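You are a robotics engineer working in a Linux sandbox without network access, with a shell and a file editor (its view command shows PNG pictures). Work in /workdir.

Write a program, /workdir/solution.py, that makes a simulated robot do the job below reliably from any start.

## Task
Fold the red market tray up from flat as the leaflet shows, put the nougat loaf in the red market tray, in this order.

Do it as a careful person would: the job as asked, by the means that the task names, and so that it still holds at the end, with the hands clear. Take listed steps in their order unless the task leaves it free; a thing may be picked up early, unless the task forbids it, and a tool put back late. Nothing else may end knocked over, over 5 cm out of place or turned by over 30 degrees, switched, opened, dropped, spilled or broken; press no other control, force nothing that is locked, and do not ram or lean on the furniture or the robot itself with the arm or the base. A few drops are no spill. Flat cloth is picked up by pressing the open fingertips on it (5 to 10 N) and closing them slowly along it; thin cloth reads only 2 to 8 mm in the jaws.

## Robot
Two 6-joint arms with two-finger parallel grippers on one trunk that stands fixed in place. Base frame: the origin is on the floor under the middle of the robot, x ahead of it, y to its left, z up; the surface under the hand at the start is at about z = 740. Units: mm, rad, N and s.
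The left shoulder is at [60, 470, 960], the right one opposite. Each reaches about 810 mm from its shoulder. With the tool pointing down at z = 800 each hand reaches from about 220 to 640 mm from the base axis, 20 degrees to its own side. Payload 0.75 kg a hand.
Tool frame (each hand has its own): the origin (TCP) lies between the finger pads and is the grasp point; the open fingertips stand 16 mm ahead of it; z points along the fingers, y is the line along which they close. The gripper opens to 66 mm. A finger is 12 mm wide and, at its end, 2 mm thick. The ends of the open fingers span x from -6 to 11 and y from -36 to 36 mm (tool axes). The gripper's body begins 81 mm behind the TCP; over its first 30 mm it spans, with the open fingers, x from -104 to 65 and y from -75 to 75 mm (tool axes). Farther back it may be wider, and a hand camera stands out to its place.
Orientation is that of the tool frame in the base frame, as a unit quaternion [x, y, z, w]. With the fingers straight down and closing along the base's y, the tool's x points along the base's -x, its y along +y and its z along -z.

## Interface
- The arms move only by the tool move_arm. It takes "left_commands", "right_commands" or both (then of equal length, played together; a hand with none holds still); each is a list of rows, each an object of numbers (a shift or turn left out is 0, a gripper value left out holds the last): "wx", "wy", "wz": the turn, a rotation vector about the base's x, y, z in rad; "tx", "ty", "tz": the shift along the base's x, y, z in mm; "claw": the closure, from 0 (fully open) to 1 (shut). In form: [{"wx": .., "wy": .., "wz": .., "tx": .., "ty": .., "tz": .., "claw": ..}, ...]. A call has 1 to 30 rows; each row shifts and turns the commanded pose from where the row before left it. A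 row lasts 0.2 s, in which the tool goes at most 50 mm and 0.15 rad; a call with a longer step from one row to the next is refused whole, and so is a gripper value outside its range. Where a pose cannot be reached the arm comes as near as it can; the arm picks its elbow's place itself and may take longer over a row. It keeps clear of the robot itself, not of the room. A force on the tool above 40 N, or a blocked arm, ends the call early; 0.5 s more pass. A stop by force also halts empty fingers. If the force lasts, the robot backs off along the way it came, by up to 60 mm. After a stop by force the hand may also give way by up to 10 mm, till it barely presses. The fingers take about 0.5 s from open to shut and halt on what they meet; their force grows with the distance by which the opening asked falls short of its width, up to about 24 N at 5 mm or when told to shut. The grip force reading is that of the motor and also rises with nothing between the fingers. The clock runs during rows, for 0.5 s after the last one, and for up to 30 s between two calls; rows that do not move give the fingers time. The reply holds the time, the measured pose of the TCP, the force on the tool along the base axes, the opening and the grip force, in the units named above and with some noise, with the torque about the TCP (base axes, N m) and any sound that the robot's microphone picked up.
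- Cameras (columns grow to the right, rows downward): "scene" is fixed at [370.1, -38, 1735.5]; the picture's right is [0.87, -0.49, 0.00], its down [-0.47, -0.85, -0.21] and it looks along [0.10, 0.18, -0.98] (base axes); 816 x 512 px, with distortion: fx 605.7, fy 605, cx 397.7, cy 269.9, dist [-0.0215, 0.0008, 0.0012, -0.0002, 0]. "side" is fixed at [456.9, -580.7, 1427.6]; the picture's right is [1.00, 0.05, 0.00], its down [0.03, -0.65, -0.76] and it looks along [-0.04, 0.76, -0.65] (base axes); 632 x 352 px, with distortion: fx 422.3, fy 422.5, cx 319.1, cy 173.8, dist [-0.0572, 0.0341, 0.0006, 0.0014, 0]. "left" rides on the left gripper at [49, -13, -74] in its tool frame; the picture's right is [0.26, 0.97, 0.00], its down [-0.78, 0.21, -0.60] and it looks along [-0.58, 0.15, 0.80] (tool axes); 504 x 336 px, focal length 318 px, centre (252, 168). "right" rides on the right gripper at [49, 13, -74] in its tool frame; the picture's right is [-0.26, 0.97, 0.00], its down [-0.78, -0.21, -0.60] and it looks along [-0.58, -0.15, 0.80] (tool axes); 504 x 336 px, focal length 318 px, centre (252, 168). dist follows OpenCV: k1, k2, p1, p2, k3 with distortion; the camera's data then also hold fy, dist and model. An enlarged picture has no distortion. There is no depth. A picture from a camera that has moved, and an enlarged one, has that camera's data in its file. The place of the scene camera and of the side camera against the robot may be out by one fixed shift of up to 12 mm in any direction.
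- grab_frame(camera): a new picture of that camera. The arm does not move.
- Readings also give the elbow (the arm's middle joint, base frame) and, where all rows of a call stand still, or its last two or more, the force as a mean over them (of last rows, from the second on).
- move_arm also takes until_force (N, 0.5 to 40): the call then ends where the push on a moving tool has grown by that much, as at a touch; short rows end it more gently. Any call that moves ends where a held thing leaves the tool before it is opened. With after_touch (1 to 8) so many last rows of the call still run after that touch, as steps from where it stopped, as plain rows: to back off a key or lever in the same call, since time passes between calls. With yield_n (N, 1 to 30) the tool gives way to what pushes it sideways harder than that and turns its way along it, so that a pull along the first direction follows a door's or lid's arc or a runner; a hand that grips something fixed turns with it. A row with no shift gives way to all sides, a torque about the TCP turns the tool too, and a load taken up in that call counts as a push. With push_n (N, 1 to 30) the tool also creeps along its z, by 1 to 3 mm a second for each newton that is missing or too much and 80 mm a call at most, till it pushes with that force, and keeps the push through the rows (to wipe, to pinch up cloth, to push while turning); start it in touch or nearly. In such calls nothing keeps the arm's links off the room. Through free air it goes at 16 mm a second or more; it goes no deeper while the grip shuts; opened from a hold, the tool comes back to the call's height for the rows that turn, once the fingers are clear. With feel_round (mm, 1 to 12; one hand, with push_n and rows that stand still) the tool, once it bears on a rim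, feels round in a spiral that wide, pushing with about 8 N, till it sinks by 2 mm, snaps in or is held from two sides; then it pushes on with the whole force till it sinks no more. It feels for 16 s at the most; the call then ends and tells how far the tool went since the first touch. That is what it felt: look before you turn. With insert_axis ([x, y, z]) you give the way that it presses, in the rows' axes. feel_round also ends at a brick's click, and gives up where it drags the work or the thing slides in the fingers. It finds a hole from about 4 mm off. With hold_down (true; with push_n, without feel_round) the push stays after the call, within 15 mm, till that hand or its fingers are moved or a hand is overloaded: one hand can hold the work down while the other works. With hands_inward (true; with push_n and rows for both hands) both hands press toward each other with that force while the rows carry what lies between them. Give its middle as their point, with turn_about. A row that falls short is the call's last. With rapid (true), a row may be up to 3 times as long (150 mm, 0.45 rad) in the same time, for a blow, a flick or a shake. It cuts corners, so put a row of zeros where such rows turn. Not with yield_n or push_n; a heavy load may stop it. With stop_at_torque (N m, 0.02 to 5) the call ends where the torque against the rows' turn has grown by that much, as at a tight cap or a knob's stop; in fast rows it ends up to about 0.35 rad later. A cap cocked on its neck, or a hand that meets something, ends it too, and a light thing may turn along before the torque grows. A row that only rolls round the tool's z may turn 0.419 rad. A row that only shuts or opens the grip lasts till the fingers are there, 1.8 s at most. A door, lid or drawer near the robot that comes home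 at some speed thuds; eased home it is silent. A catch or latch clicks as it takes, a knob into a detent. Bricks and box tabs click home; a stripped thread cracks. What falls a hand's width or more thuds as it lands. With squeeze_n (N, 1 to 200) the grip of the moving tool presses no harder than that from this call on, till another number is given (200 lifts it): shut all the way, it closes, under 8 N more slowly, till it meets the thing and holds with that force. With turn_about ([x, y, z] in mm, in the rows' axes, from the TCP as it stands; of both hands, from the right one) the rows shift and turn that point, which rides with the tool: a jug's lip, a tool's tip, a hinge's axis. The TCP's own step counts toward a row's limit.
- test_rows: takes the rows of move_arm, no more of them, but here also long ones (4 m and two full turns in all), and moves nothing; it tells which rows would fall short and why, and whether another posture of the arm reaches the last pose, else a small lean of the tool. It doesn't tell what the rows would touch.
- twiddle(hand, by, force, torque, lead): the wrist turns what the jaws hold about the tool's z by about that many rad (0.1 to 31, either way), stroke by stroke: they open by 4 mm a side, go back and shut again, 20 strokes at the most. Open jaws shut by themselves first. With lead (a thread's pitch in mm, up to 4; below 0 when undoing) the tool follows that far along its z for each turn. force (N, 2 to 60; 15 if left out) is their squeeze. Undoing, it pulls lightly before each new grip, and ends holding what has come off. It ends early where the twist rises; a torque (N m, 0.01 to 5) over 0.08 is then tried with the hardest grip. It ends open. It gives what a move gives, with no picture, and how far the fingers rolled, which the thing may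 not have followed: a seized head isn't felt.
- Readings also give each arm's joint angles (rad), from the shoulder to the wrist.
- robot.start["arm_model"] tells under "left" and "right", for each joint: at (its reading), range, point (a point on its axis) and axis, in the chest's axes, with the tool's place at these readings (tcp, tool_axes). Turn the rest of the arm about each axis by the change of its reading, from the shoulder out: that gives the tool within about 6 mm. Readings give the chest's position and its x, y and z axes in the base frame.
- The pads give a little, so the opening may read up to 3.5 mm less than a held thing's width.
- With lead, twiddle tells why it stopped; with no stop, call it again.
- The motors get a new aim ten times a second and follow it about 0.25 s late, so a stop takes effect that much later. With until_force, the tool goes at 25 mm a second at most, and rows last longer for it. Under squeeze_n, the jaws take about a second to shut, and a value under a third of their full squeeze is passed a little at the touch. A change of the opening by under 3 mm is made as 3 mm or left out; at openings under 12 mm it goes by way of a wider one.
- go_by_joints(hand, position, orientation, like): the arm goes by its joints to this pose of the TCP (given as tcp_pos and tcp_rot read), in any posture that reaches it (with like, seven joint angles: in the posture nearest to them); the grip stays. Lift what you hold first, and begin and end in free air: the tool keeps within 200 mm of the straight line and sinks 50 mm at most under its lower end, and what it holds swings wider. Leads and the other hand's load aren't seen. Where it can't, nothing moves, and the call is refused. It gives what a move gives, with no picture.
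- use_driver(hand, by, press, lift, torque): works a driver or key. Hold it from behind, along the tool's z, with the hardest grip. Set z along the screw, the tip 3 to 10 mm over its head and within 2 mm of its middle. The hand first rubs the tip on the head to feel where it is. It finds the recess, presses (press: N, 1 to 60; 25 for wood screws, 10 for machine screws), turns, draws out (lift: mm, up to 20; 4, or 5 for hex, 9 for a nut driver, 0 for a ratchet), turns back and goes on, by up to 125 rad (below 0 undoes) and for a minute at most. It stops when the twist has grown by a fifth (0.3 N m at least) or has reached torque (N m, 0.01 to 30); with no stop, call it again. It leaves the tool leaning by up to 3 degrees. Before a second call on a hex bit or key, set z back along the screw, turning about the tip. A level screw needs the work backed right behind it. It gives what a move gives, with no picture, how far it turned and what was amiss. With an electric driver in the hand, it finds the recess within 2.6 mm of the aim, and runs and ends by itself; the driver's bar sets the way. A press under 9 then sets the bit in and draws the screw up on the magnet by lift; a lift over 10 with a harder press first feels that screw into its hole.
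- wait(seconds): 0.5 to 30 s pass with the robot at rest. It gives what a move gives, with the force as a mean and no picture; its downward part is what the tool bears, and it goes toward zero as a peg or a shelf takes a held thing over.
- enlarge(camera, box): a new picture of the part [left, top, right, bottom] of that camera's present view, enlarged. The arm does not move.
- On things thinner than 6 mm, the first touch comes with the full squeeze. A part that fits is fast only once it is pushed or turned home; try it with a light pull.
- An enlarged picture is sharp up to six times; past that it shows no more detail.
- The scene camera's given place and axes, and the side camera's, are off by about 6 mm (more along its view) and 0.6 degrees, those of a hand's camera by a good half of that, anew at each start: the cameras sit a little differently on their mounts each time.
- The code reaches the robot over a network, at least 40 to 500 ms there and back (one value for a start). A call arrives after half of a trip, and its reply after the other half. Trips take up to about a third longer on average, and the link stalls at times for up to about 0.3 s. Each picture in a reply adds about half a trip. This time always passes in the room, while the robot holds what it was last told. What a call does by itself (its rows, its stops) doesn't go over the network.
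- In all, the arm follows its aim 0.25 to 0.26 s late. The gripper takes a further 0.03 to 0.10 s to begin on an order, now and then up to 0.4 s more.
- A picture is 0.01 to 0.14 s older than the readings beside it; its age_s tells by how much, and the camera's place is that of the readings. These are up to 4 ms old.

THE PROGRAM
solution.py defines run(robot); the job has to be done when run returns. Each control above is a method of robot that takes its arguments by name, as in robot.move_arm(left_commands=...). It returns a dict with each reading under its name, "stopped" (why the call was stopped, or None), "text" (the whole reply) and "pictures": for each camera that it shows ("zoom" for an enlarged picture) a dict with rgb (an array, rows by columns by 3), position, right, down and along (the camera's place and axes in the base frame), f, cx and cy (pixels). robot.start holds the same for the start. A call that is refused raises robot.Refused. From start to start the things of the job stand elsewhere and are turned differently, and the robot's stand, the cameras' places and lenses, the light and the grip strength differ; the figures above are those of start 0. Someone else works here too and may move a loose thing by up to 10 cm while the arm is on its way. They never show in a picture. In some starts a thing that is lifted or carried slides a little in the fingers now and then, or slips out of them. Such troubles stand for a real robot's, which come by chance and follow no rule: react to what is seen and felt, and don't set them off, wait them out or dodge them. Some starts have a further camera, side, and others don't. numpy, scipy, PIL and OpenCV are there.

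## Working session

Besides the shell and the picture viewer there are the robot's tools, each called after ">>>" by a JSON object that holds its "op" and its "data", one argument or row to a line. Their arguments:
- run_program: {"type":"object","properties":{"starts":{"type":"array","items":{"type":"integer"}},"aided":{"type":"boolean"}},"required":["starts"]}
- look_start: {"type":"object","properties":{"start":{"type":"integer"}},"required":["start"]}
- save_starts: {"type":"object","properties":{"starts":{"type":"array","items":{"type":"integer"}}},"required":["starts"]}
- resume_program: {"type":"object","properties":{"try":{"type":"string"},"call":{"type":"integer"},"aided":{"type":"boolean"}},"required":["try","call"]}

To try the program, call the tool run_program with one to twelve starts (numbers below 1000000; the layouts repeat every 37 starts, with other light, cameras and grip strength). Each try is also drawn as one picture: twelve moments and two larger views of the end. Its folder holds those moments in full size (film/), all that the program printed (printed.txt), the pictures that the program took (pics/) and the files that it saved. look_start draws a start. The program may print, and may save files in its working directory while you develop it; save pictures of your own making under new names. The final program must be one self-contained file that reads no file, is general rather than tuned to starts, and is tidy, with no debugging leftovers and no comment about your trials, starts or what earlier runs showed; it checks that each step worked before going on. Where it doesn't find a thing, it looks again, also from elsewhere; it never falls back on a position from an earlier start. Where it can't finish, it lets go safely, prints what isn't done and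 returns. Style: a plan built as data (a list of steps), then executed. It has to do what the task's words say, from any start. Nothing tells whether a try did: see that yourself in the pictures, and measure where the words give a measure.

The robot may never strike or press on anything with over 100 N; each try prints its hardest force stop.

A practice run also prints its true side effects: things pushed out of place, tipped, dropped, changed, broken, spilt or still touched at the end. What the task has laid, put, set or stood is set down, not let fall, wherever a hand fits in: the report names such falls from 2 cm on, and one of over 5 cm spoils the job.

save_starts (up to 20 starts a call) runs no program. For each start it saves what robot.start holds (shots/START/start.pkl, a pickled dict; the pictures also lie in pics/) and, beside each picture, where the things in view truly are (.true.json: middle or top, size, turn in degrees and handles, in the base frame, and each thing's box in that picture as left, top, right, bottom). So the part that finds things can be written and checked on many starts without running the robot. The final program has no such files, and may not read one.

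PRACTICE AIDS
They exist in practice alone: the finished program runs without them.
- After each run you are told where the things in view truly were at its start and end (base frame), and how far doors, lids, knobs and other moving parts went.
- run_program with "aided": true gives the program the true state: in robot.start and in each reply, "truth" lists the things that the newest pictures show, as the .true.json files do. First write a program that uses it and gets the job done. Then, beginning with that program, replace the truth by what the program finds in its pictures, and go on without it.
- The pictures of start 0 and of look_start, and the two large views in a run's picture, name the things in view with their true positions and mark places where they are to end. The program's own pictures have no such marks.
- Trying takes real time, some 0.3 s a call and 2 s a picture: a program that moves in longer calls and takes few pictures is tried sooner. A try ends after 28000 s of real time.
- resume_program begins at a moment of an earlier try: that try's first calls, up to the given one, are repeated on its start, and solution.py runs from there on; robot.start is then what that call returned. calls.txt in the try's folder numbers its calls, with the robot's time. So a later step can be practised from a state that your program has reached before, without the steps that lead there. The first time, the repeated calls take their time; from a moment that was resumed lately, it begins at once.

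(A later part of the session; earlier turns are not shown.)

```bash
cd /workdir && cat src/e_job.py src/f_plan.py
```

```text
# ---------------------------------------------------------------- the job

def downward(newtons):
    return vec(0, 0, -newtons)


class Scene:
    """The robot, and what it has seen of the tray and the room."""

    def __init__(self, robot):
        self.rig = Rig(robot)
        self.room = self.rig.room
        self.left, self.right = self.rig.left, self.rig.right
        self.tray = Tray([400, 100, 90] + [0] * len(CREASES))
        self.misfit = np.inf

    def arm_at(self, end):
        """The tray lies across the table with its end 1 on the left and its side 1 near the robot."""
        return self.left if end == 1 else self.right

    def park(self, *arms):
        self.rig.travel({arm: shift(300, 430 * arm.side, 945) @ DOWN for arm in arms}, OPEN, squeeze_n=200)

    def survey(self):
        """Find the flat blank, the leaflet, the table's edge and the loaf in the whole scene."""
        view = self.rig.scene_view()
        blank, cover = search_tray(view, self.tray, np.arange(0, 180, 4))
        if cover < 0.5:
            raise Failed("the blank is not to be seen")
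        self.tray = fit_outline([view], blank, np.r_[10, 10, 4, np.zeros(len(CREASES))], (0, 0), (8, 5, 3, 3)).tray
        leaflet, quality = find_leaflet(view, self.tray)
        self.room.leaflet = leaflet if quality > 0.4 else None
        self.room.near_edge = find_near_edge(view)
        loaf, contrast = find_loaf(view, LOAF_GROUND)
        self.room.loaf = loaf if contrast > LOAF_CONTRAST else None

    def viewpoints(self, arm, centre, distances):
        """Easy poses of the fingertips from which the hand's camera looks at a place, and from how far."""
        yaw, roll, pitch, distance = grid(np.radians(np.arange(0, 360, 15)), *[np.radians(vec(0, 15, -15, 30, -30))] * 2,
                                          distances).reshape(-1, 4).T
        tools = np.tile(np.eye(4), (len(yaw), 1, 1))
        tools[:, :3, :3] = spun(yaw, 2) @ spun(roll, 0) @ spun(pitch, 1) @ DOWN[:3, :3]
        target = carry(arm.mount, distance[:, None] * vec(0, -0.13, 1))
        tools[:, :3, 3] = centre - np.einsum("nij,nj->ni", tools[:, :3, :3], target)
        tips = tools @ shift(*TIP)
        easy = ((tools @ arm.mount)[:, 2, 2] < -0.6) & (tips[:, 2, 3] > TABLE + 65) & (arm.strain(tips[:, None], self.room) < 1)
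        return tips[easy], distance[easy]

    def varied_viewpoints(self, arm, count=6):
        """Views of the blank from close by, in postures that differ as much as they can."""
        tips, distance = self.viewpoints(arm, self.tray.pose[:3, 3], np.arange(290, 500, 40))
        angles = arm.posture(tips @ shift(*-TIP))
        chosen, apart = [], np.linalg.norm(angles - angles.mean(axis=0), axis=1)
        for _ in range(count):
            chosen.append((apart / distance ** 2).argmax())
            apart = np.linalg.norm(angles[:, None] - angles[chosen], axis=2).min(axis=1)
        return tips[sorted(chosen, key=lambda i: angles[i, 5])]

    def calibrate(self):
        """Learn from the flat blank what the joint readings and the cameras' places are off by."""
        sights = []
        for arm in (self.left, self.right):
            for tips in self.varied_viewpoints(arm):
                self.rig.travel({arm: tips})
                sights.append(sight_of(arm, self.rig.hand_view(arm), self.tray))
            self.park(arm)
        mounts = {arm: arm.mount for arm in (self.left, self.right)}
        places, self.misfit = calibrate([self.left, self.right], mounts, [(self.tray, [s for s in sights if s])])
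        self.tray = self.tray.moved(places[0])
        self.park(self.left, self.right)
        view = self.rig.scene_view(self.tray.pose[:3, 3], 230)
        self.rig.scene_error += fit_outline([view], self.tray, 0, (10, 0.01), (60, 40, 20, 12, 8, 5, 3)).cameras[0]

    def get_ready(self):
        self.park(self.left, self.right)
        self.survey()
        self.calibrate()
        self.survey()
        if self.room.loaf is None:
            self.locate_loaf()

    def watch(self, arm, centre, distance=400, slope=50):
        """Take a picture of a place with a hand's camera, from the side of that hand."""
        options = []
        for heading, lean in product((-90, -70, -50), (slope - 28, slope - 38)):
            tool = rot_z(heading * arm.side) @ rot_y(-lean) @ DOWN
            tool[:3, 3] = centre - carry(tool @ arm.mount, vec(0, -0.15, 1) * distance)
            options.append(Option(tool @ shift(*TIP), [tool @ shift(*TIP)]))
        self.rig.travel({arm: self.easiest(arm, options)}, OPEN, squeeze_n=200)
        return self.rig.hand_view(arm)

    def look(self, arm, *creases):
        """See where the tray is now and how it is folded; these creases have been worked on."""
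        centre = self.tray.pose[:3, 3]
        views = [self.watch(arm, centre), self.rig.scene_view(centre, 250)]
        self.tray = read_tray(views, self.tray, creases)

    def rate(self, arm, options, motions):
        """For each option and each motion of the tray, how awkward that would be: up to 1 will do."""
        crowding = {id(tray): tray for option in options for tray in option.trays}
        crowding = {key: self.crowding(tray, motions) for key, tray in crowding.items()}
        return np.array([np.max([arm.strain(motions[:, None] @ option.poses, self.room),
                                 *(crowding[id(tray)] for tray in option.trays)], axis=0) + option.handicap
                         for option in options])

    def crowding(self, tray, motions):
        return (50 - self.room.clearance(carry(motions, tray.rim()[0][::6, 1])).min(axis=1)) / 40

    def easiest(self, arm, options):
        """The choice of the first option that is easy enough, else that of the easiest."""
        options = list(options)
        return options[np.maximum(self.rate(arm, options, np.eye(4)[None])[:, 0], 0.75).argmin()].choice

    def handier(self, options):
        return min((self.left, self.right), key=lambda arm: self.rate(arm, options, np.eye(4)[None]).min())

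    def stations(self):
        """A grid of places to which the tray might be moved; only a standing wall lets it be turned."""
        yaws = (80, 90, 100) if wall_grips(self.tray) else self.tray.place[2:]
        return grid(np.arange(self.room.near_edge + 90, 480, 14), np.arange(-50, 330, 35), yaws)

    def strain_at(self, places, needs):
        """How awkward it would be with the tray at each of these places to meet all needs (arm, options)."""
        motions = on_table(places.reshape(-1, 3)) @ inverse(self.tray.pose)
        strains = [self.rate(arm, list(options), motions).min(axis=0) for arm, options in needs]
        return np.max(strains, axis=0).reshape(places.shape[:-1])

    def best_station(self, needs, later):
        """Where the tray had best be for the needs, and if possible for later ones; and the strain there."""
        places, here = self.stations(), self.tray.place
        halfway = on_table((places + here).reshape(-1, 3) / 2) @ inverse(self.tray.pose)
        strains = np.maximum(self.strain_at(places, needs), self.crowding(self.tray, halfway).reshape(places.shape[:-1]))
        cost = (np.maximum(strains, 0.8) + maximum_filter(strains, (3, 1, 1)) / 3
                + np.linalg.norm((places - here)[..., :2], axis=-1) / 2000 + np.abs(places[..., 2] - 90) / 200)
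        if later:
            cost += np.minimum(self.strain_at(places, later), 1.2) / 2
        return places.reshape(-1, 3)[cost.argmin()], strains.flat[cost.argmin()]


class Hands(Scene):
    """Single moves of the hands."""

    def approach(self, arm, pose, opening, squeeze=200):
        """Travel to a place behind the pose, along the fingers, and go in."""
        self.rig.travel({arm: self.rig.aloft(run_up(pose))}, opening, squeeze_n=squeeze)
        self.rig.move({arm: [Way(run_up(pose))]}, free=True)
        self.rig.move({arm: [Way(pose)]}, step=12)

    def shut(self, arm, *poses):
        """Go through the poses and shut the jaws at the last; tells whether they hold card."""
        self.rig.move({arm: [*map(Way, poses), Way(poses[-1], opening=0)]}, rest=3)
        return arm.opening > 0.4

    def release(self, arm, pose, opening):
        """Go to the pose, open the jaws there and draw the fingers off."""
        self.rig.move({arm: [Way(pose), Way(pose), Way(pose, opening=opening), Way(pose),
                             Way(pose @ shift(0, 0, -RUN_UP - 10))]})

    def let_up(self, arm, opening=None):
        """Take the load off the fingertips where they are, then lift them."""
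        tips, arm.aim = arm.tips, arm.tool
        self.rig.move({arm: [Way(tips), Way(shift(0, 0, 3) @ tips, opening=opening), Way(shift(0, 0, 12) @ tips),
                             Way(shift(0, 0, 70) @ tips)]})

    def drag(self, arm, path):
        """Press the fingertips on the blank and pull it along."""
        self.approach(arm, path[0], 56)
        pull = path[-1, :3, 3] - path[0, :3, 3]
        force = downward(9) + 2.5 * pull / (np.linalg.norm(pull) + 2)
        self.rig.move({arm: [Way(path[0], downward(9))] + [Way(pose, force) for pose in path[1:]]}, rest=2)
        aim = path[-1]
        for _ in range(3):
            miss = difference(path[-1], arm.tips) * (1, 1, 0, 0, 0, 1)
            if np.linalg.norm(miss[:2]) > 4 or abs(miss[5]) > 0.04:
                aim = displaced(aim, miss)
                self.rig.move({arm: [Way(aim, force)]}, step=10, rest=1)
        self.let_up(arm)

    def slide(self, arm, path):
        """Take the tray by a long wall and slide it along."""
        self.approach(arm, path[0], 30)
        if self.shut(arm, path[0]):
            self.rig.move({arm: [Way(shift(0, 0, 1) @ pose) for pose in path]})
            self.release(arm, path[-1], 30)
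        else:
            self.release(arm, path[0], 30)

    def move_tray(self, goal):
        grips = wall_grips(self.tray)
        options = list(along_route(grips or floor_grips(), route_to(self.tray.place, goal)))
        arm = self.handier(options)
        (self.slide if grips else self.drag)(arm, self.easiest(arm, options))
        self.tray = self.tray.moved(goal)
        self.look(arm)

    def make_room(self, list_needs, now=None):
        """Move the tray till so many of the needs, which are listed anew for each place of it, can be met."""
        for _ in range(4):
            needs = list_needs()
            here = self.strain_at(self.tray.place, needs[:now])
            if here < 0.97 and self.tray.place[0] > self.room.near_edge + 75:
                return
            goal, there = self.best_station(needs[:now], needs[now or len(needs):])
            if here < there + 0.08 and self.tray.place[0] > self.room.near_edge + 75:
                return
            self.move_tray(goal)


class Job(Hands):
    """The steps of the job."""

    def pinch_ear(self, arm, ear, press=13):
        """Start a flat ear: one fingertip holds the card down, the other lifts the ear's edge."""
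        level, flip = self.easiest(arm, pinch_options(self.tray, ear))
        force = downward(press)
        self.approach(arm, shift(0, 0, 10) @ level @ rot_x(3) @ flip, OPEN)
        self.rig.move({arm: [Way(level @ rot_x(3) @ flip, force * share) for share in (0, 0, 0.3, 0.6, 1)]}, step=3)
        for roll in np.arange(2.3, -1, -0.35):
            tips = level @ rot_x(roll)
            self.rig.move({arm: [Way(tips @ flip, force)]})
            if arm.moment @ level[:3, 0] > -0.01 * press:
                break
        self.rig.move({arm: [Way(tips @ flip, force, 44)]}, rest=5, squeeze_n=7)
        pivot = tips @ shift(0, arm.opening / 2, 0)
        self.rig.move({arm: [Way(pivot @ rot_x(-tilt) @ flip, force) for tilt in np.arange(0, 46, 2.5)]},
                      point=TIP + vec(0, flip[1, 1] * arm.opening / 2, 0))
        self.let_up(arm, OPEN)
        self.tray[ear] = 22

    def seize(self, arm, bite):
        self.approach(arm, bite.entry, bite.opening)
        return self.shut(arm, bite.touch, bite.touch, bite.shut)

    def lift_wall(self, arm, ear):
        bite, path, place = self.easiest(arm, lift_options(self.tray, ear))
        if not self.seize(arm, bite):
            return self.release(arm, bite.shut, 30)
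        self.rig.move({arm: [Way(pose) for pose in path[:-2]]}, rest=12)
        self.rig.move({arm: [Way(path[-2])]}, step=15)
        self.release(arm, path[-1], 36)
        self.tray = self.tray.moved(place).folded({("wall", ear[2]): 30})

    def bend_wall(self, arm, wall):
        bite, path, place = self.easiest(arm, bend_options(self.tray, wall))
        if not self.seize(arm, bite):
            return self.release(arm, bite.shut, 30)
        self.rig.move({arm: [Way(pose) for pose in path[:-1]]}, rest=1)
        self.rig.wait(5)
        self.release(arm, path[-1], 30)
        self.tray = self.tray.moved(place).folded({wall: 72})

    def wall_needs(self, ear):
        """What is left to do to raise the wall of this ear."""
        tray, wall, needs = self.tray, ("wall", ear[2]), []
        if tray[wall] < 18:
            if tray[ear] < 13:
                needs.append(pinch_options(tray, ear))
                tray = tray.folded({ear: 24})
            needs.append(lift_options(tray, ear))
            tray = tray.folded({wall: 30})
        return [(self.left, list(options)) for options in (*needs, bend_options(tray, wall))]

    def walls_up(self):
        return sum(self.tray[wall] > 71 for wall in WALLS)

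    def next_ear(self):
        """The ear by which to go on: the one furthest along, or else the first that is easy, the far wall first."""
        ears = [("ear", end, side) for side in (-1, 1) for end in (1, -1) if self.tray["wall", side] <= 71]
        needs = {ear: self.wall_needs(ear) for ear in ears}
        strains = {}
        for ear in ears:
            if len(needs[ear]) < 3:
                strains[ear] = len(needs[ear]) - 9
        for ear in ears:
            if min(strains.values(), default=9) > 0.95:
                strains[ear] = max(self.strain_at(self.stations(), [need]).min() for need in needs[ear])
        return min(strains, key=strains.get)

    def raise_wall(self):
        """Do the next thing towards a long wall: start an ear, lift the wall by it, or fold the wall."""
        ear = self.next_ear()
        wall, left_to_do = ("wall", ear[2]), len(self.wall_needs(ear))
        self.make_room(lambda: self.wall_needs(ear), 1)
        if left_to_do == 3:
            self.pinch_ear(self.left, ear)
        elif left_to_do == 2:
            self.lift_wall(self.left, ear)
        else:
            self.bend_wall(self.left, wall)
        self.look(self.left, wall, ("ear", 1, ear[2]), ("ear", -1, ear[2]))

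    def end_needs(self, end):
        """All that is still to be done at an end."""
        worker, tray = self.arm_at(end), self.tray
        work = [*(tuck_options(tray, ear) for ear in self.loose_ears(end)), crease_options(tray, end),
                roll_options(tray.folded({("outer", end): 21}), end)]
        return [(self.arm_at(-end), list(hold_options(tray, end))), *((worker, list(options)) for options in work)]

    def hold(self, end):
        """Grip the near wall with the hand from the other end; gives that grip, and the one that sets it upright."""
        self.make_room(lambda: self.end_needs(end))
        holder = self.arm_at(-end)
        grips = self.easiest(holder, hold_options(self.tray, end))
        self.approach(holder, grips[0], 30)
        if not self.shut(holder, grips[0]):
            self.release(holder, grips[0], 30)
            self.look(holder, *WALLS)
            raise Missed("the near wall")
        self.rig.move({holder: [Way(grips[0], downward(5))]})
        self.tray["wall", 1] = max(self.tray["wall", 1], 84)
        self.look(self.arm_at(end))
        return grips

    def let_go(self, holder, grip):
        self.release(holder, grip, 26)
        self.look(holder, *WALLS)

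    def loose_ears(self, end):
        return [ear for ear in (("ear", end, 1), ("ear", end, -1)) if self.tray[ear] < 70]

    def tuck_ears(self, end):
        arm, (grip, _) = self.arm_at(end), self.hold(end)
        for ear in self.loose_ears(end):
            path = self.easiest(arm, tuck_options(self.tray, ear))
            self.approach(arm, path[0], 34)
            if self.shut(arm, path[0]):
                self.rig.move({arm: [Way(pose) for pose in path[1:-1]]})
                self.rig.wait(4)
                self.release(arm, path[-1], 20)
                self.tray[ear] = 85
            else:
                self.release(arm, path[0], 34)
            self.look(arm, ear)
        self.let_go(self.arm_at(-end), grip)

    def reach_under(self, end, grip, way):
        """Get a fingertip under an end that lies flat, while the holder lifts the tray."""
        holder = self.arm_at(-end)
        self.rig.move({holder: [Way(grip), Way(shift(0, 0, 30) @ grip)]}, step=10)
        self.approach(self.arm_at(end), way.pose, way.opening)
        self.rig.move({holder: [Way(shift(0, 0, 15) @ grip), Way(grip), Way(grip, downward(5))]}, rest=2)

    def crease_end(self, end, grip):
        """Fold the crease between the outer wall and the top so far that it stays square."""
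        arm = self.arm_at(end)
        scoop, fold, push = self.easiest(arm, crease_options(self.tray, end))
        self.reach_under(end, grip, scoop[0])
        self.rig.follow(arm, scoop[1:])
        if not self.shut(arm, fold[0]):
            return self.release(arm, fold[0], 30)
        self.rig.move({arm: [Way(pose) for pose in fold[1:]]}, step=8, rest=1)
        for way in push[:-2]:
            self.rig.move({arm: [way]}, step=8)
        self.rig.wait(4)
        self.rig.move({arm: push[-2:] + [Way(run_up(push[-1].pose))]}, step=15)
        self.tray = self.tray.folded({("outer", end): 5, ("top", end): 88, ("inner", end): 0})

    def roll_end(self, end, grip, upright):
        arm, holder = self.arm_at(end), self.arm_at(-end)
        ways = self.easiest(arm, roll_options(self.tray, end))
        if self.tray["outer", end] < 18:
            self.reach_under(end, grip, ways[0])
        else:
            self.approach(arm, ways[0].pose, OPEN)
        self.rig.follow(arm, ways[1:3])
        self.rig.move({holder: [Way(upright, downward(5))]}, rest=2)
        self.rig.follow(arm, ways[3:])
        pose = ways[-1].pose
        for _ in range(4):
            self.rig.move({arm: [Way(pose, downward(2), 0)]}, rest=8, squeeze_n=5)
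            self.rig.move({arm: [Way(pose, downward(2), 14)]}, rest=4)
        self.release(arm, pose, 20)
        self.tray = self.tray.folded({("outer", end): 89, ("top", end): 86, ("inner", end): 94, ("wall", 1): 89,
                                      ("wall", -1): 84, ("ear", end, 1): 90, ("ear", end, -1): 90})

    def close_end(self, end):
        arm, (grip, upright) = self.arm_at(end), self.hold(end)
        flap = [(name, end) for name in ("outer", "top", "inner")]
        if self.tray["outer", end] < 15:
            self.crease_end(end, grip)
            self.look(arm, *flap)
        if self.tray["outer", end] >= 15:
            self.roll_end(end, upright)
            self.look(arm, *flap, *WALLS)
            grip = upright
        self.let_go(self.arm_at(-end), grip)

    def end_closed(self, end):
        return self.tray["outer", end] > 80 and self.tray["top", end] + self.tray["inner", end] > 170

    def locate_loaf(self):
        """Find the loaf in the scene, else from the hand, and then see it from close by."""
        arm = self.right
        place, contrast = find_loaf(self.rig.scene_view(), LOAF_GROUND)
        for x, y in ((470, -250), (470, -80), (400, 100)):
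            if contrast < LOAF_CONTRAST:
                place, contrast = find_loaf(self.watch(arm, vec(x, y, TABLE), 400, 35), LOAF_GROUND)
        if contrast < LOAF_CONTRAST:
            raise Failed("the loaf is not to be seen")
        self.room.loaf = place

    def grip_loaf(self, goal):
        """Take a last look at the loaf from just above it, come down and shut the jaws gently.

        Gives where it was, turned as near to the goal as its symmetry allows, and the grip in its frame."""
        arm, place, self.room.loaf = self.right, self.room.loaf, None
        place[2] = goal[2] + wrap(place[2] - goal[2], 180)
        grip = inverse(on_table(place)) @ self.easiest(arm, along_route(loaf_grips(), route_to(place, goal)))[0]
        hover = grip @ shift(0, 0, (LOAF[2] + 16 - grip[2, 3]) / grip[2, 2])
        self.rig.travel({arm: on_table(place) @ hover}, OPEN)
        self.rig.move({arm: [Way(on_table(place) @ hover)]}, free=True)
        seen, contrast = find_loaf(self.rig.hand_view(arm), around(place, 12, 3), 0.45)
        if contrast < LOAF_CONTRAST or np.abs(seen - place).max() > 10:
            raise Missed("the loaf")
        pose = on_table(seen) @ grip
        self.rig.move({arm: [Way(on_table(seen) @ hover), Way(pose)]}, step=12)
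        self.rig.move({arm: [Way(pose, opening=0)]}, rest=7, squeeze_n=5)
        if not LOAF[1] - 13 < arm.opening < LOAF[1] + 3:
            self.release(arm, pose, OPEN)
            raise Missed("the loaf")
        return seen, grip

    def loaf_aside(self):
        x, y, _ = carry(on_table(self.room.loaf), np.r_[LOAF_CORNERS, (LOAF_CORNERS + np.roll(LOAF_CORNERS, 1, 0)) / 2]).T
        return np.all((y < -222) | (y < -160) & (x > 530))

    def clear_loaf(self):
        """Slide the loaf to the right, out of the way of the tray."""
        arm, goal = self.right, vec(545, -262, 0)
        try:
            place, grip = self.grip_loaf(goal)
            path = on_table(route_to(place, goal)) @ grip
            self.rig.move({arm: [Way(pose, downward(-2)) for pose in path]}, rest=2)
            arm.aim = arm.tool
            self.release(arm, arm.tips, OPEN)
        finally:
            self.park(arm)
            self.locate_loaf()

    def square_walls(self):
        """Set the long walls upright; the ears in the closed ends hold them there."""
        for wall in WALLS:
            if self.tray[wall] < 86:
                options = list(square_options(self.tray, wall))
                arm = self.handier(options)
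                grip, upright = self.easiest(arm, options)
                self.approach(arm, grip, 26)
                self.shut(arm, grip)
                self.rig.move({arm: [Way(upright)]}, rest=6)
                self.release(arm, upright, 20)
                self.tray[wall] = 89
                self.look(arm, wall)

    def loaf_is_in(self):
        corners = carry(inverse(self.tray.pose) @ on_table(self.room.loaf), LOAF_CORNERS)
        return np.all(np.abs(corners[:, :2]) < (HALF_LENGTH - 3, HALF_WIDTH))

    def put_loaf(self):
        """Lift the loaf just over the walls and set it down on the tray's floor."""
        arm, weight, over = self.right, downward(-3.2), shift(0, 0, HEIGHT + 14)
        self.park(self.left, arm)
        self.locate_loaf()
        try:
            place, grip = self.grip_loaf(self.tray.place)
            self.rig.move({arm: [Way(over @ on_table(place) @ grip, weight)]}, step=15)
            self.rig.move({arm: [Way(over @ pose, weight) for pose in on_table(route_to(place, self.tray.place)) @ grip]},
                          free=True)
            goal = shift(0, 0, CARD) @ self.tray.pose @ grip
            self.rig.move({arm: [Way(shift(0, 0, 25) @ goal, weight)]}, step=12, free=True)
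            self.rig.move({arm: [Way(goal, weight), Way(goal, downward(2))]}, step=6, rest=2)
            arm.aim = arm.tool
            self.rig.move({arm: [Way(arm.tips), Way(arm.tips, opening=62), Way(arm.tips), Way(over @ arm.tips)]}, step=15)
        finally:
            self.park(arm)
            self.locate_loaf()


# ---------------------------------------------------------------- the plan

Step = namedtuple("Step", "name do done tries")

PLAN = [
    Step("find the blank and the loaf", Job.get_ready, lambda job: job.misfit < 3, 3),
    Step("move the loaf out of the way", Job.clear_loaf, Job.loaf_aside, 4),
    Step("raise the first long wall", Job.raise_wall, lambda job: job.walls_up() >= 1, 10),
    Step("raise the second long wall", Job.raise_wall, lambda job: job.walls_up() == 2, 10),
    Step("turn in the right ears", lambda job: job.tuck_ears(-1), lambda job: not job.loose_ears(-1), 3),
    Step("turn in the left ears", lambda job: job.tuck_ears(1), lambda job: not job.loose_ears(1), 3),
    Step("close the left end", lambda job: job.close_end(1), lambda job: job.end_closed(1), 4),
    Step("close the right end", lambda job: job.close_end(-1), lambda job: job.end_closed(-1), 4),
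    Step("set the long walls upright", Job.square_walls, lambda job: min(job.tray[wall] for wall in WALLS) > 85, 2),
    Step("put the loaf in the tray", Job.put_loaf, Job.loaf_is_in, 4),
]


def carry_out(job, step):
    for _ in range(step.tries):
        if step.done(job):
            return
        try:
            step.do(job)
        except Missed as missed:
            print(f"{step.name}: missed {missed}")
    if not step.done(job):
        raise Failed("it did not work")
```

```bash
cd /workdir && cat src/b_vision.py src/c_room.py
```

```text
# ---------------------------------------------------------------- pictures

def camera_pose(picture):
    axes = np.transpose([picture["right"], picture["down"], picture["along"]])
    return shift(*picture["position"]) @ turn(Rotation.from_matrix(axes).as_rotvec())


class View:
    """A picture without distortion, its camera, and what is card and what is table in it."""

    def __init__(self, picture, pose):
        self.pose = pose
        self.focal = picture["f"]
        self.centre = vec(picture["cx"], picture["cy"]) - 0.5
        self.rgb = picture["rgb"].astype(np.float32)
        red, green, blue = np.moveaxis(self.rgb, 2, 0)
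        self.redness = red - (green + blue) / 2
        self.card = self.redness > 0.35 * red + 8
        self.table = np.percentile(green[~self.card], 80)
        self.light = green / self.table

    def project(self, points, pose=None):
        local = carry(inverse(self.pose if pose is None else pose), points)
        return self.centre + self.focal * local[..., :2] / np.maximum(local[..., 2:], 1)

    def sample(self, image, pixels):
        return map_coordinates(image, [pixels[..., 1], pixels[..., 0]], order=1, cval=np.nan)


# ---------------------------------------------------------------- the tray

# The tray's frame lies on the table under the middle of the floor, x along the tray.
CARD = 2.0                          # thickness
HALF_LENGTH, HALF_WIDTH = 90.5, 52.0
HEIGHT = 47.0
EAR_CREASE, TOP_CREASE, INNER_CREASE, FLAP_END = 88.5, 137.5, 142.0, 188.1

Panel = namedtuple("Panel", "parent crease outward corners")


def blank_panels():
    """The panels of the flat blank. Ends are numbered by the sign of x, sides by that of y."""
    def mirrored(half):
        return [(x, y) for x, y in half] + [(x, -y) for x, y in reversed(half)]

    panels = {"floor": Panel(None, None, None, np.array(mirrored([(-90.5, 52), (90.5, 52)])))}
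    for side in (1, -1):
        corners = np.array([(-88.7, 52), (88.7, 52), (88.7, 99.1), (-88.7, 99.1)]) * (1, side)
        panels["wall", side] = Panel("floor", vec(0, side * HALF_WIDTH, 1), vec(0, side, 0), corners)
        for end in (1, -1):
            corners = np.array([(88.5, 54), (133.4, 54), (136.4, 57), (136.4, 81.5), (111, 96), (88.5, 97.5)])
            panels["ear", end, side] = Panel(("wall", side), vec(end * EAR_CREASE, 0, 1), vec(end, 0, 0),
                                             corners * (end, side))
    for end in (1, -1):
        parent = "floor"
        for name, half in (("outer", [(HALF_LENGTH, 53), (138.5, 53)]),
                           ("top", [(TOP_CREASE, 50), (INNER_CREASE, 49.8)]),
                           ("inner", [(INNER_CREASE, 49.8), (FLAP_END, 46.8)])):
            panels[name, end] = Panel(parent, vec(end * half[0][0], 0, 1), vec(end, 0, 0),
                                      np.array(mirrored(half)) * (end, 1))
            parent = name, end
    return panels


def rim_samples(corners, spacing=4.0):
    """Points along the edges of a panel, on its two faces, and the direction of the edge."""
    points, directions = [], []
    for a, b in zip(corners, np.roll(corners, -1, axis=0)):
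        length = np.linalg.norm(b - a)
        for t in np.arange(3, length - 2, spacing) / length:
            x, y = a + (b - a) * t
            if not (abs(x) > FLAP_END - 0.1 and 15 < abs(y) < 40):      # the tabs stand out here
                points.append([(x, y, 0.1), (x, y, CARD - 0.1)])
                directions.append((*(b - a) / length, 0))
    return np.array(points), np.array(directions)


PANELS = blank_panels()
CREASES = [name for name in PANELS if name != "floor"]
WALLS = [("wall", side) for side in (1, -1)]
RIMS = {name: rim_samples(panel.corners) for name, panel in PANELS.items()}


class Tray:
    """Where the tray is and how far each crease is folded: x, y, yaw and the crease angles."""

    def __init__(self, values):
        self.values = np.array(values, float)

    def __getitem__(self, crease):
        return self.values[3 + CREASES.index(crease)]

    def __setitem__(self, crease, angle):
        self.values[3 + CREASES.index(crease)] = angle

    @property
    def place(self):
        return self.values[:3]

    @property
    def pose(self):
        return on_table(self.place)

    def slope(self, end):
        """How far the inner wall of an end has come round from lying flat: 270 when it is home."""
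        return self["outer", end] + self["top", end] + self["inner", end]

    def moved(self, place):
        return Tray([*place, *self.values[3:]])

    def placed(self):
        """For each panel, the pose that takes its points from the flat blank to the base frame."""
        poses = {"floor": self.pose}
        for name, angle in zip(CREASES, self.values[3:]):
            parent, crease, outward, _ = PANELS[name]
            fold = turn(vec(outward[1], -outward[0], 0) * np.radians(angle))
            poses[name] = poses[parent] @ shift(*crease) @ fold @ shift(*-crease)
        return poses

    def folded(self, angles):
        """The tray with some of its creases at other angles."""
        return Tray([*self.values[:3], *(angles.get(name, self[name]) for name in CREASES)])

    def crease(self, name, along=0.0):
        """A frame on a crease, so far along the tray's x or y: its y points to the parent panel."""
        parent, point, outward, _ = PANELS[name]
        point = point + along * np.abs(outward[[1, 0, 2]])
        return self.placed()[parent] @ shift(*point) @ rot_z(np.degrees(np.arctan2(outward[0], -outward[1])))

    def rim(self):
        poses = self.placed()
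        return (np.concatenate([carry(poses[name], RIMS[name][0]) for name in PANELS]),
                np.concatenate([RIMS[name][1] @ poses[name][:3, :3].T for name in PANELS]))

    def silhouette(self, project, shape):
        mask = np.zeros(shape, np.uint8)
        for name, pose in self.placed().items():
            corners = [(x, y, z) for x, y in PANELS[name].corners for z in (0, CARD)]
            pixels = np.clip(project(carry(pose, corners)), -4000, 4000)
            cv2.fillConvexPoly(mask, cv2.convexHull(np.int32(pixels * 8)), 1, shift=3)
        return mask


def match_outline(view, pose, tray, reach):
    """Pair points on the tray's outline with the card's edge, looked for within reach pixels."""
    points, directions = tray.rim()
    pixels = view.project(points, pose)
    along = view.project(points[:, 0] + directions, pose) - pixels[:, 0]
    normals = along[:, ::-1] * (1, -1) / (np.linalg.norm(along, axis=1)[:, None] + 1e-9)
    mask = tray.silhouette(lambda p: view.project(p, pose), view.card.shape).astype(np.float32)
    middle, half = pixels.mean(axis=1), np.abs(np.sum((pixels[:, 1] - pixels[:, 0]) * normals, axis=1)) / 2
    ahead, behind = (view.sample(mask, middle + normals * sign * (half + 3)[:, None]) for sign in (1, -1))
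    normals *= np.where(ahead < 0.1, 1, -1)[:, None]
    index = np.flatnonzero((ahead < 0.1) & (behind > 0.9) | (behind < 0.1) & (ahead > 0.9))
    normals = normals[index]
    face = np.argmax(np.sum(pixels[index] * normals[:, None], axis=2), axis=1)
    pixels = pixels[index, face]

    steps = np.arange(-reach - 4, reach + 7)
    lines = pixels[:, None] + normals[:, None] * steps[:, None]
    redness, light = view.sample(view.redness, lines), view.sample(view.light, lines)
    card = view.sample(view.card.astype(np.float32), lines)
    i = np.arange(3, len(steps) - 6)
    level = (redness[:, i - 3] + redness[:, i + 4]) / 2
    edge = ((redness[:, i] >= level) & (redness[:, i + 1] < level) & (card[:, i - 3] > 0.9)
            & (redness[:, i + 4] < 0.35 * redness[:, i - 3]) & (light[:, i + 5] > 0.55))
    offsets = np.where(edge, steps[i] + (redness[:, i] - level) / (redness[:, i] - redness[:, i + 1] + 1e-6), 1e3)
    offsets = offsets[np.arange(len(index)), np.abs(offsets).argmin(axis=1)]
    found = np.abs(offsets) <= reach
    return index[found], face[found], normals[found], (pixels + normals * offsets[:, None])[found]


Fit = namedtuple("Fit", "tray cameras covariance count")


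def fit_outline(views, tray, doubt, camera_doubt, reaches):
    """Fit the tray's values, and a step of each camera, to the card's edges in the views.

    The doubts are the standard deviations of the first guess; 0 keeps a value as it is."""
    size = len(tray.values)
    doubt = np.r_[np.broadcast_to(doubt, size), np.tile(np.repeat(camera_doubt, 3), len(views))]
    free = np.flatnonzero(doubt)

    def unpack(x):
        change = np.zeros(len(doubt))
        change[free] = x * doubt[free]
        return Tray(tray.values + change[:size]), change[size:].reshape(-1, 6)

    def misses(x):
        model, steps = unpack(x)
        points = model.rim()[0]
        return np.concatenate([
            np.sum((view.project(points[index, face], displaced(view.pose, step)) - edges) * normals, axis=1)
            for view, step, (index, face, normals, edges) in zip(views, steps, pairs)])

    x = np.zeros(len(free))
    for reach in reaches:
        model, steps = unpack(x)
        pairs = [match_outline(view, displaced(view.pose, step), model, reach) for view, step in zip(views, steps)]
        scale, miss = max(0.5, reach / 6), misses(x)
        jacobian = np.transpose([(misses(x + 1e-3 * unit) - miss) / 1e-3 for unit in np.eye(len(x))])
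        for _ in range(4):
            weight = 0.25 / (scale ** 2 + miss ** 2)
            information = jacobian.T @ (jacobian * weight[:, None]) + np.eye(len(x))
            change = -np.linalg.solve(information, jacobian.T @ (weight * miss) + x)
            x, miss = x + change, miss + jacobian @ change
    covariance = np.zeros((len(doubt), len(doubt)))
    covariance[np.ix_(free, free)] = np.linalg.inv(information) * np.outer(doubt[free], doubt[free])
    return Fit(*unpack(x), covariance, int(np.sum(np.abs(miss) < 1)))


def search_tray(view, tray, yaws, cell=4.0):
    """The place and yaw at which the tray, folded as it is, covers the red in the view best."""
    xs, ys = np.arange(50, 850, cell), np.arange(-500, 650, cell)
    grid = np.stack([*np.meshgrid(xs, ys, indexing="ij"), np.full((len(xs), len(ys)), TABLE)], axis=2)
    evidence = np.where(view.card, 1, -1.0 * (view.light > 0.55)).astype(np.float32)
    evidence = np.nan_to_num(view.sample(evidence, view.project(grid)))
    eye, half = view.pose[:3, 3], int(210 / cell)

    def shadow(points):
        """Where points appear on the table, in cells from the corner of the template."""
        on_table = eye + (points - eye) * (TABLE - eye[2]) / (points[:, 2:] - eye[2])
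        return (on_table[:, :2] - tray.values[:2])[:, ::-1] / cell + half

    best = []
    for yaw in yaws:
        template = tray.moved([*tray.place[:2], yaw]).silhouette(shadow, (2 * half + 1,) * 2)
        score = cv2.filter2D(evidence, -1, template / np.float32(template.sum()), borderType=cv2.BORDER_CONSTANT)
        i, j = np.unravel_index(score.argmax(), score.shape)
        best.append((score[i, j], xs[i], ys[j], yaw))
    score, *place = max(best)
    return tray.moved(place), score


def read_tray(views, expected, creases):
    """The tray as the views show it. The last view is from above; these creases may be far from expected."""
    tray, _ = search_tray(views[-1], expected, expected.place[2] + np.arange(-40, 41, 4))
    doubt = np.r_[6, 6, 3, [15 if name in creases else 2 for name in CREASES]]
    return fit_outline(views, tray, doubt, (1, 0.002), (16, 12, 8, 5, 3, 3)).tray


# ---------------------------------------------------------------- calibration

Sight = namedtuple("Sight", "arm angles camera weight")


def sight_of(arm, view, blank):
    """The pose of a hand's camera against the flat blank, or None where too little of it shows."""
    fit = fit_outline([view], blank, 0, (15, 0.07), (60, 45, 30, 20, 12, 8, 5, 3, 3))
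    if fit.count < 50:
        return None
    floor = np.diag(vec(0.2, 0.2, 0.2, 0.001, 0.001, 0.001) ** 2)
    weight = np.linalg.cholesky(np.linalg.inv(fit.covariance[-6:, -6:] / 4 + floor)).T
    return Sight(arm, arm.angles, inverse(blank.pose) @ displaced(view.pose, fit.cameras[0]),
                 weight @ np.kron(np.eye(2), blank.pose[:3, :3]))


def calibrate(arms, mounts, groups):
    """Fit joint zeros, camera mounts and the blank's place to groups of (blank, sights of it)."""
    doubt = np.r_[np.tile(np.r_[np.radians(vec(1, 1, 1, 2, 2, 2)), 5, 5, 5, [0.007] * 3], len(arms)),
                  np.tile([15, 15, 2], len(groups))]

    def unpack(x):
        x = x * doubt
        hands = {arm: (x[12 * i:12 * i + 6], displaced(mounts[arm], x[12 * i + 6:12 * i + 12]))
                 for i, arm in enumerate(arms)}
        return hands, [blank.values[:3] + change for (blank, _), change in zip(groups, x[12 * len(arms):].reshape(-1, 3))]

    def misses(x):
        hands, places = unpack(x)
        found = [x]
        for (_, sights), place in zip(groups, places):
            to_blank = inverse(Tray(place).pose)
            for arm, angles, camera, weight in sights:
                zero, mount = hands[arm]
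                found.append(weight @ difference(to_blank @ arm.forward(angles + zero)[0] @ mount, camera))
        return np.concatenate(found)

    result = least_squares(misses, np.zeros(len(doubt)), loss="soft_l1", f_scale=2.5, max_nfev=15)
    hands, places = unpack(result.x)
    for arm in arms:
        arm.zero, arm.mount = hands[arm]
        arm.aim = arm.tool
    return places, np.sqrt(np.mean(result.fun[len(doubt):] ** 2))



# ---------------------------------------------------------------- the room

PLATFORM_FRONT, PLATFORM_TOP, PLATFORM_UNDERSIDE = 190.0, 835.0, 772.0      # of the robot's own platform
LOAF = vec(144, 54, 34)
LOAF_CORNERS = LOAF * [(0.5, 0.5, 1), (-0.5, 0.5, 1), (-0.5, -0.5, 1), (0.5, -0.5, 1)]
LOAF_GROUND = np.arange(250, 720, 6), np.arange(-480, 250, 6), np.arange(0, 180, 5)         # where it may lie
LOAF_CONTRAST = 0.13
LEAFLET_HALF_WIDTH, LEAFLET_HEIGHT, LEAFLET_LEAN = 210.0, 265.0, 30.0
# The two dark red drawings on the leaflet: to the right of and up from the middle of its foot.
DRAWINGS = ([(50, 33), (188, 33), (188, 113), (50, 113)],
            [(-3, 31), (37, 54), (38, 82), (-54, 124), (-96, 103), (-95, 76)])


class Room:
    """What the hands and the tray have to keep clear of. Places are (x, y, yaw)."""

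    def __init__(self):
        self.near_edge = PLATFORM_FRONT
        self.leaflet = None         # the middle of its foot; its x points to the back
        self.loaf = None

    def clearance(self, points):
        """About how far each point is from the nearest obstacle."""
        flat = np.float32(points).reshape(-1, 3).T

        def seen_from(place):
            pose = np.float32(inverse(on_table(place)))
            return pose[:3, :3] @ flat + pose[:3, 3:]

        gaps = np.maximum(flat[0] - PLATFORM_FRONT, np.maximum(flat[2] - PLATFORM_TOP, PLATFORM_UNDERSIDE - flat[2]))
        if self.leaflet is not None:
            back, along, up = seen_from(self.leaflet)
            beside = np.maximum(np.abs(along) - LEAFLET_HALF_WIDTH, up - LEAFLET_HEIGHT)
            gaps = np.minimum(gaps, np.maximum(up * sin(LEAFLET_LEAN) - back * cos(LEAFLET_LEAN), beside))
        if self.loaf is not None:
            x, y, up = np.abs(seen_from(self.loaf))
            gaps = np.minimum(gaps, np.maximum(np.maximum(x - LOAF[0] / 2, y - LOAF[1] / 2), up - LOAF[2]))
        return gaps.reshape(points.shape[:-1])


def edge_pairs(corners, gap, count):
    """For each edge of an anticlockwise polygon, points just inside it and just outside it."""
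    corners = np.array(corners, float)
    edges = np.roll(corners, -1, axis=0) - corners
    outward = edges[:, ::-1] * (1, -1) / np.linalg.norm(edges, axis=1)[:, None]
    points = corners[:, None] + edges[:, None] * np.linspace(0.1, 0.9, count)[:, None]
    return np.array([points - gap * outward[:, None], points + gap * outward[:, None]])


def best_place(view, image, pairs, score, axes):
    """Of a grid of places, the one at which the image steps down best across a thing's edges."""
    places = grid(*axes).reshape(-1, 3)
    scores = []
    for some in np.array_split(places, len(places) // 5000 + 1):
        pixels = view.project(carry(on_table(some), pairs.reshape(-1, 3))).astype(np.float32)
        values = cv2.remap(image, pixels, None, cv2.INTER_LINEAR, borderValue=np.nan)
        scores.append(score(*np.moveaxis(values.reshape(-1, *pairs.shape[:-1]), 1, 0)))
    scores = np.concatenate(scores)
    return places[scores.argmax()], scores.max()


def mean_seen(values, axis):
    """The mean of the values that lie within the picture."""
    return np.nansum(values, axis) / np.maximum(np.isfinite(values).sum(axis), 1)


def around(place, span, step):
    return [np.arange(-span, span + step / 2, step) + value for value in place]


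def find_leaflet(view, tray):
    """The leaflet's place, by its two dark drawings, and how well they show (up to 1)."""
    blank = cv2.dilate(tray.silhouette(view.project, view.card.shape), np.ones((7, 7)))
    image = cv2.blur(np.float32(view.card & (blank == 0)), (3, 3))

    def pairs(gap):
        right, up = np.moveaxis(np.concatenate([edge_pairs(corners, gap, 3) for corners in DRAWINGS], axis=1), -1, 0)
        return np.stack([up * sin(LEAFLET_LEAN), -right, up * cos(LEAFLET_LEAN)], axis=-1)

    def score(inside, outside):
        return np.nan_to_num(inside - outside).mean(axis=(1, 2))

    axes = np.arange(400, 900, 10), np.arange(-250, 550, 10), np.arange(-30, 31, 6)
    place, quality = best_place(view, image, pairs(9), score, axes)
    return best_place(view, image, pairs(2.5), score, around(place, 9, 1))[0], quality


def find_near_edge(view):
    """The table's edge on the robot's side: where the picture turns dark going towards the robot."""
    xs = np.arange(400, PLATFORM_FRONT, -4)
    pixels = view.project(grid(xs, np.arange(-200, 400, 10), [TABLE])[:, :, 0])
    dark = view.sample(np.float32((view.light < 0.55) & (view.rgb[..., 0] < 0.7 * view.table)), pixels)
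    shares = np.nansum(dark, axis=1) / np.maximum(np.isfinite(dark).sum(axis=1), 1)
    beyond = np.flatnonzero(np.convolve(shares > 0.6, np.ones(4), "valid") == 4)
    return float(xs[beyond[0]]) if len(beyond) else PLATFORM_FRONT


def find_loaf(view, axes, share=0.7):
    """The loaf's place on a grid, by its pale top, and the contrast of its edges; such a share of them must show."""
    image = cv2.GaussianBlur(np.minimum(view.rgb[..., 0], 1.15 * view.rgb[..., 1]) / view.table, (3, 3), 0.6)

    def pairs(gap):
        flat = edge_pairs(LOAF_CORNERS[:, :2], gap, 5)
        return np.concatenate([flat, np.full(flat.shape[:-1] + (1,), LOAF[2])], axis=-1)

    def score(inside, outside):
        steps = np.minimum(np.fmin.reduce(inside, axis=(1, 2), keepdims=True) - outside, 0.25)
        seen = np.isfinite(steps)
        weakest = np.where(seen.any(axis=2), mean_seen(steps, 2), 1).min(axis=1)
        return (mean_seen(steps, (1, 2)) + weakest) / 2 * (seen.mean(axis=(1, 2)) >= share)

    def sharpness(inside, outside):
        return mean_seen(np.minimum(inside - outside, 0.25), (1, 2))

    place, contrast = best_place(view, image, pairs(6), score, axes)
    place = best_place(view, image, pairs(3), sharpness, around(place, 6, 1))[0]
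    return best_place(view, image, pairs(1.5), sharpness, around(place, 2, 0.5))[0], contrast
```

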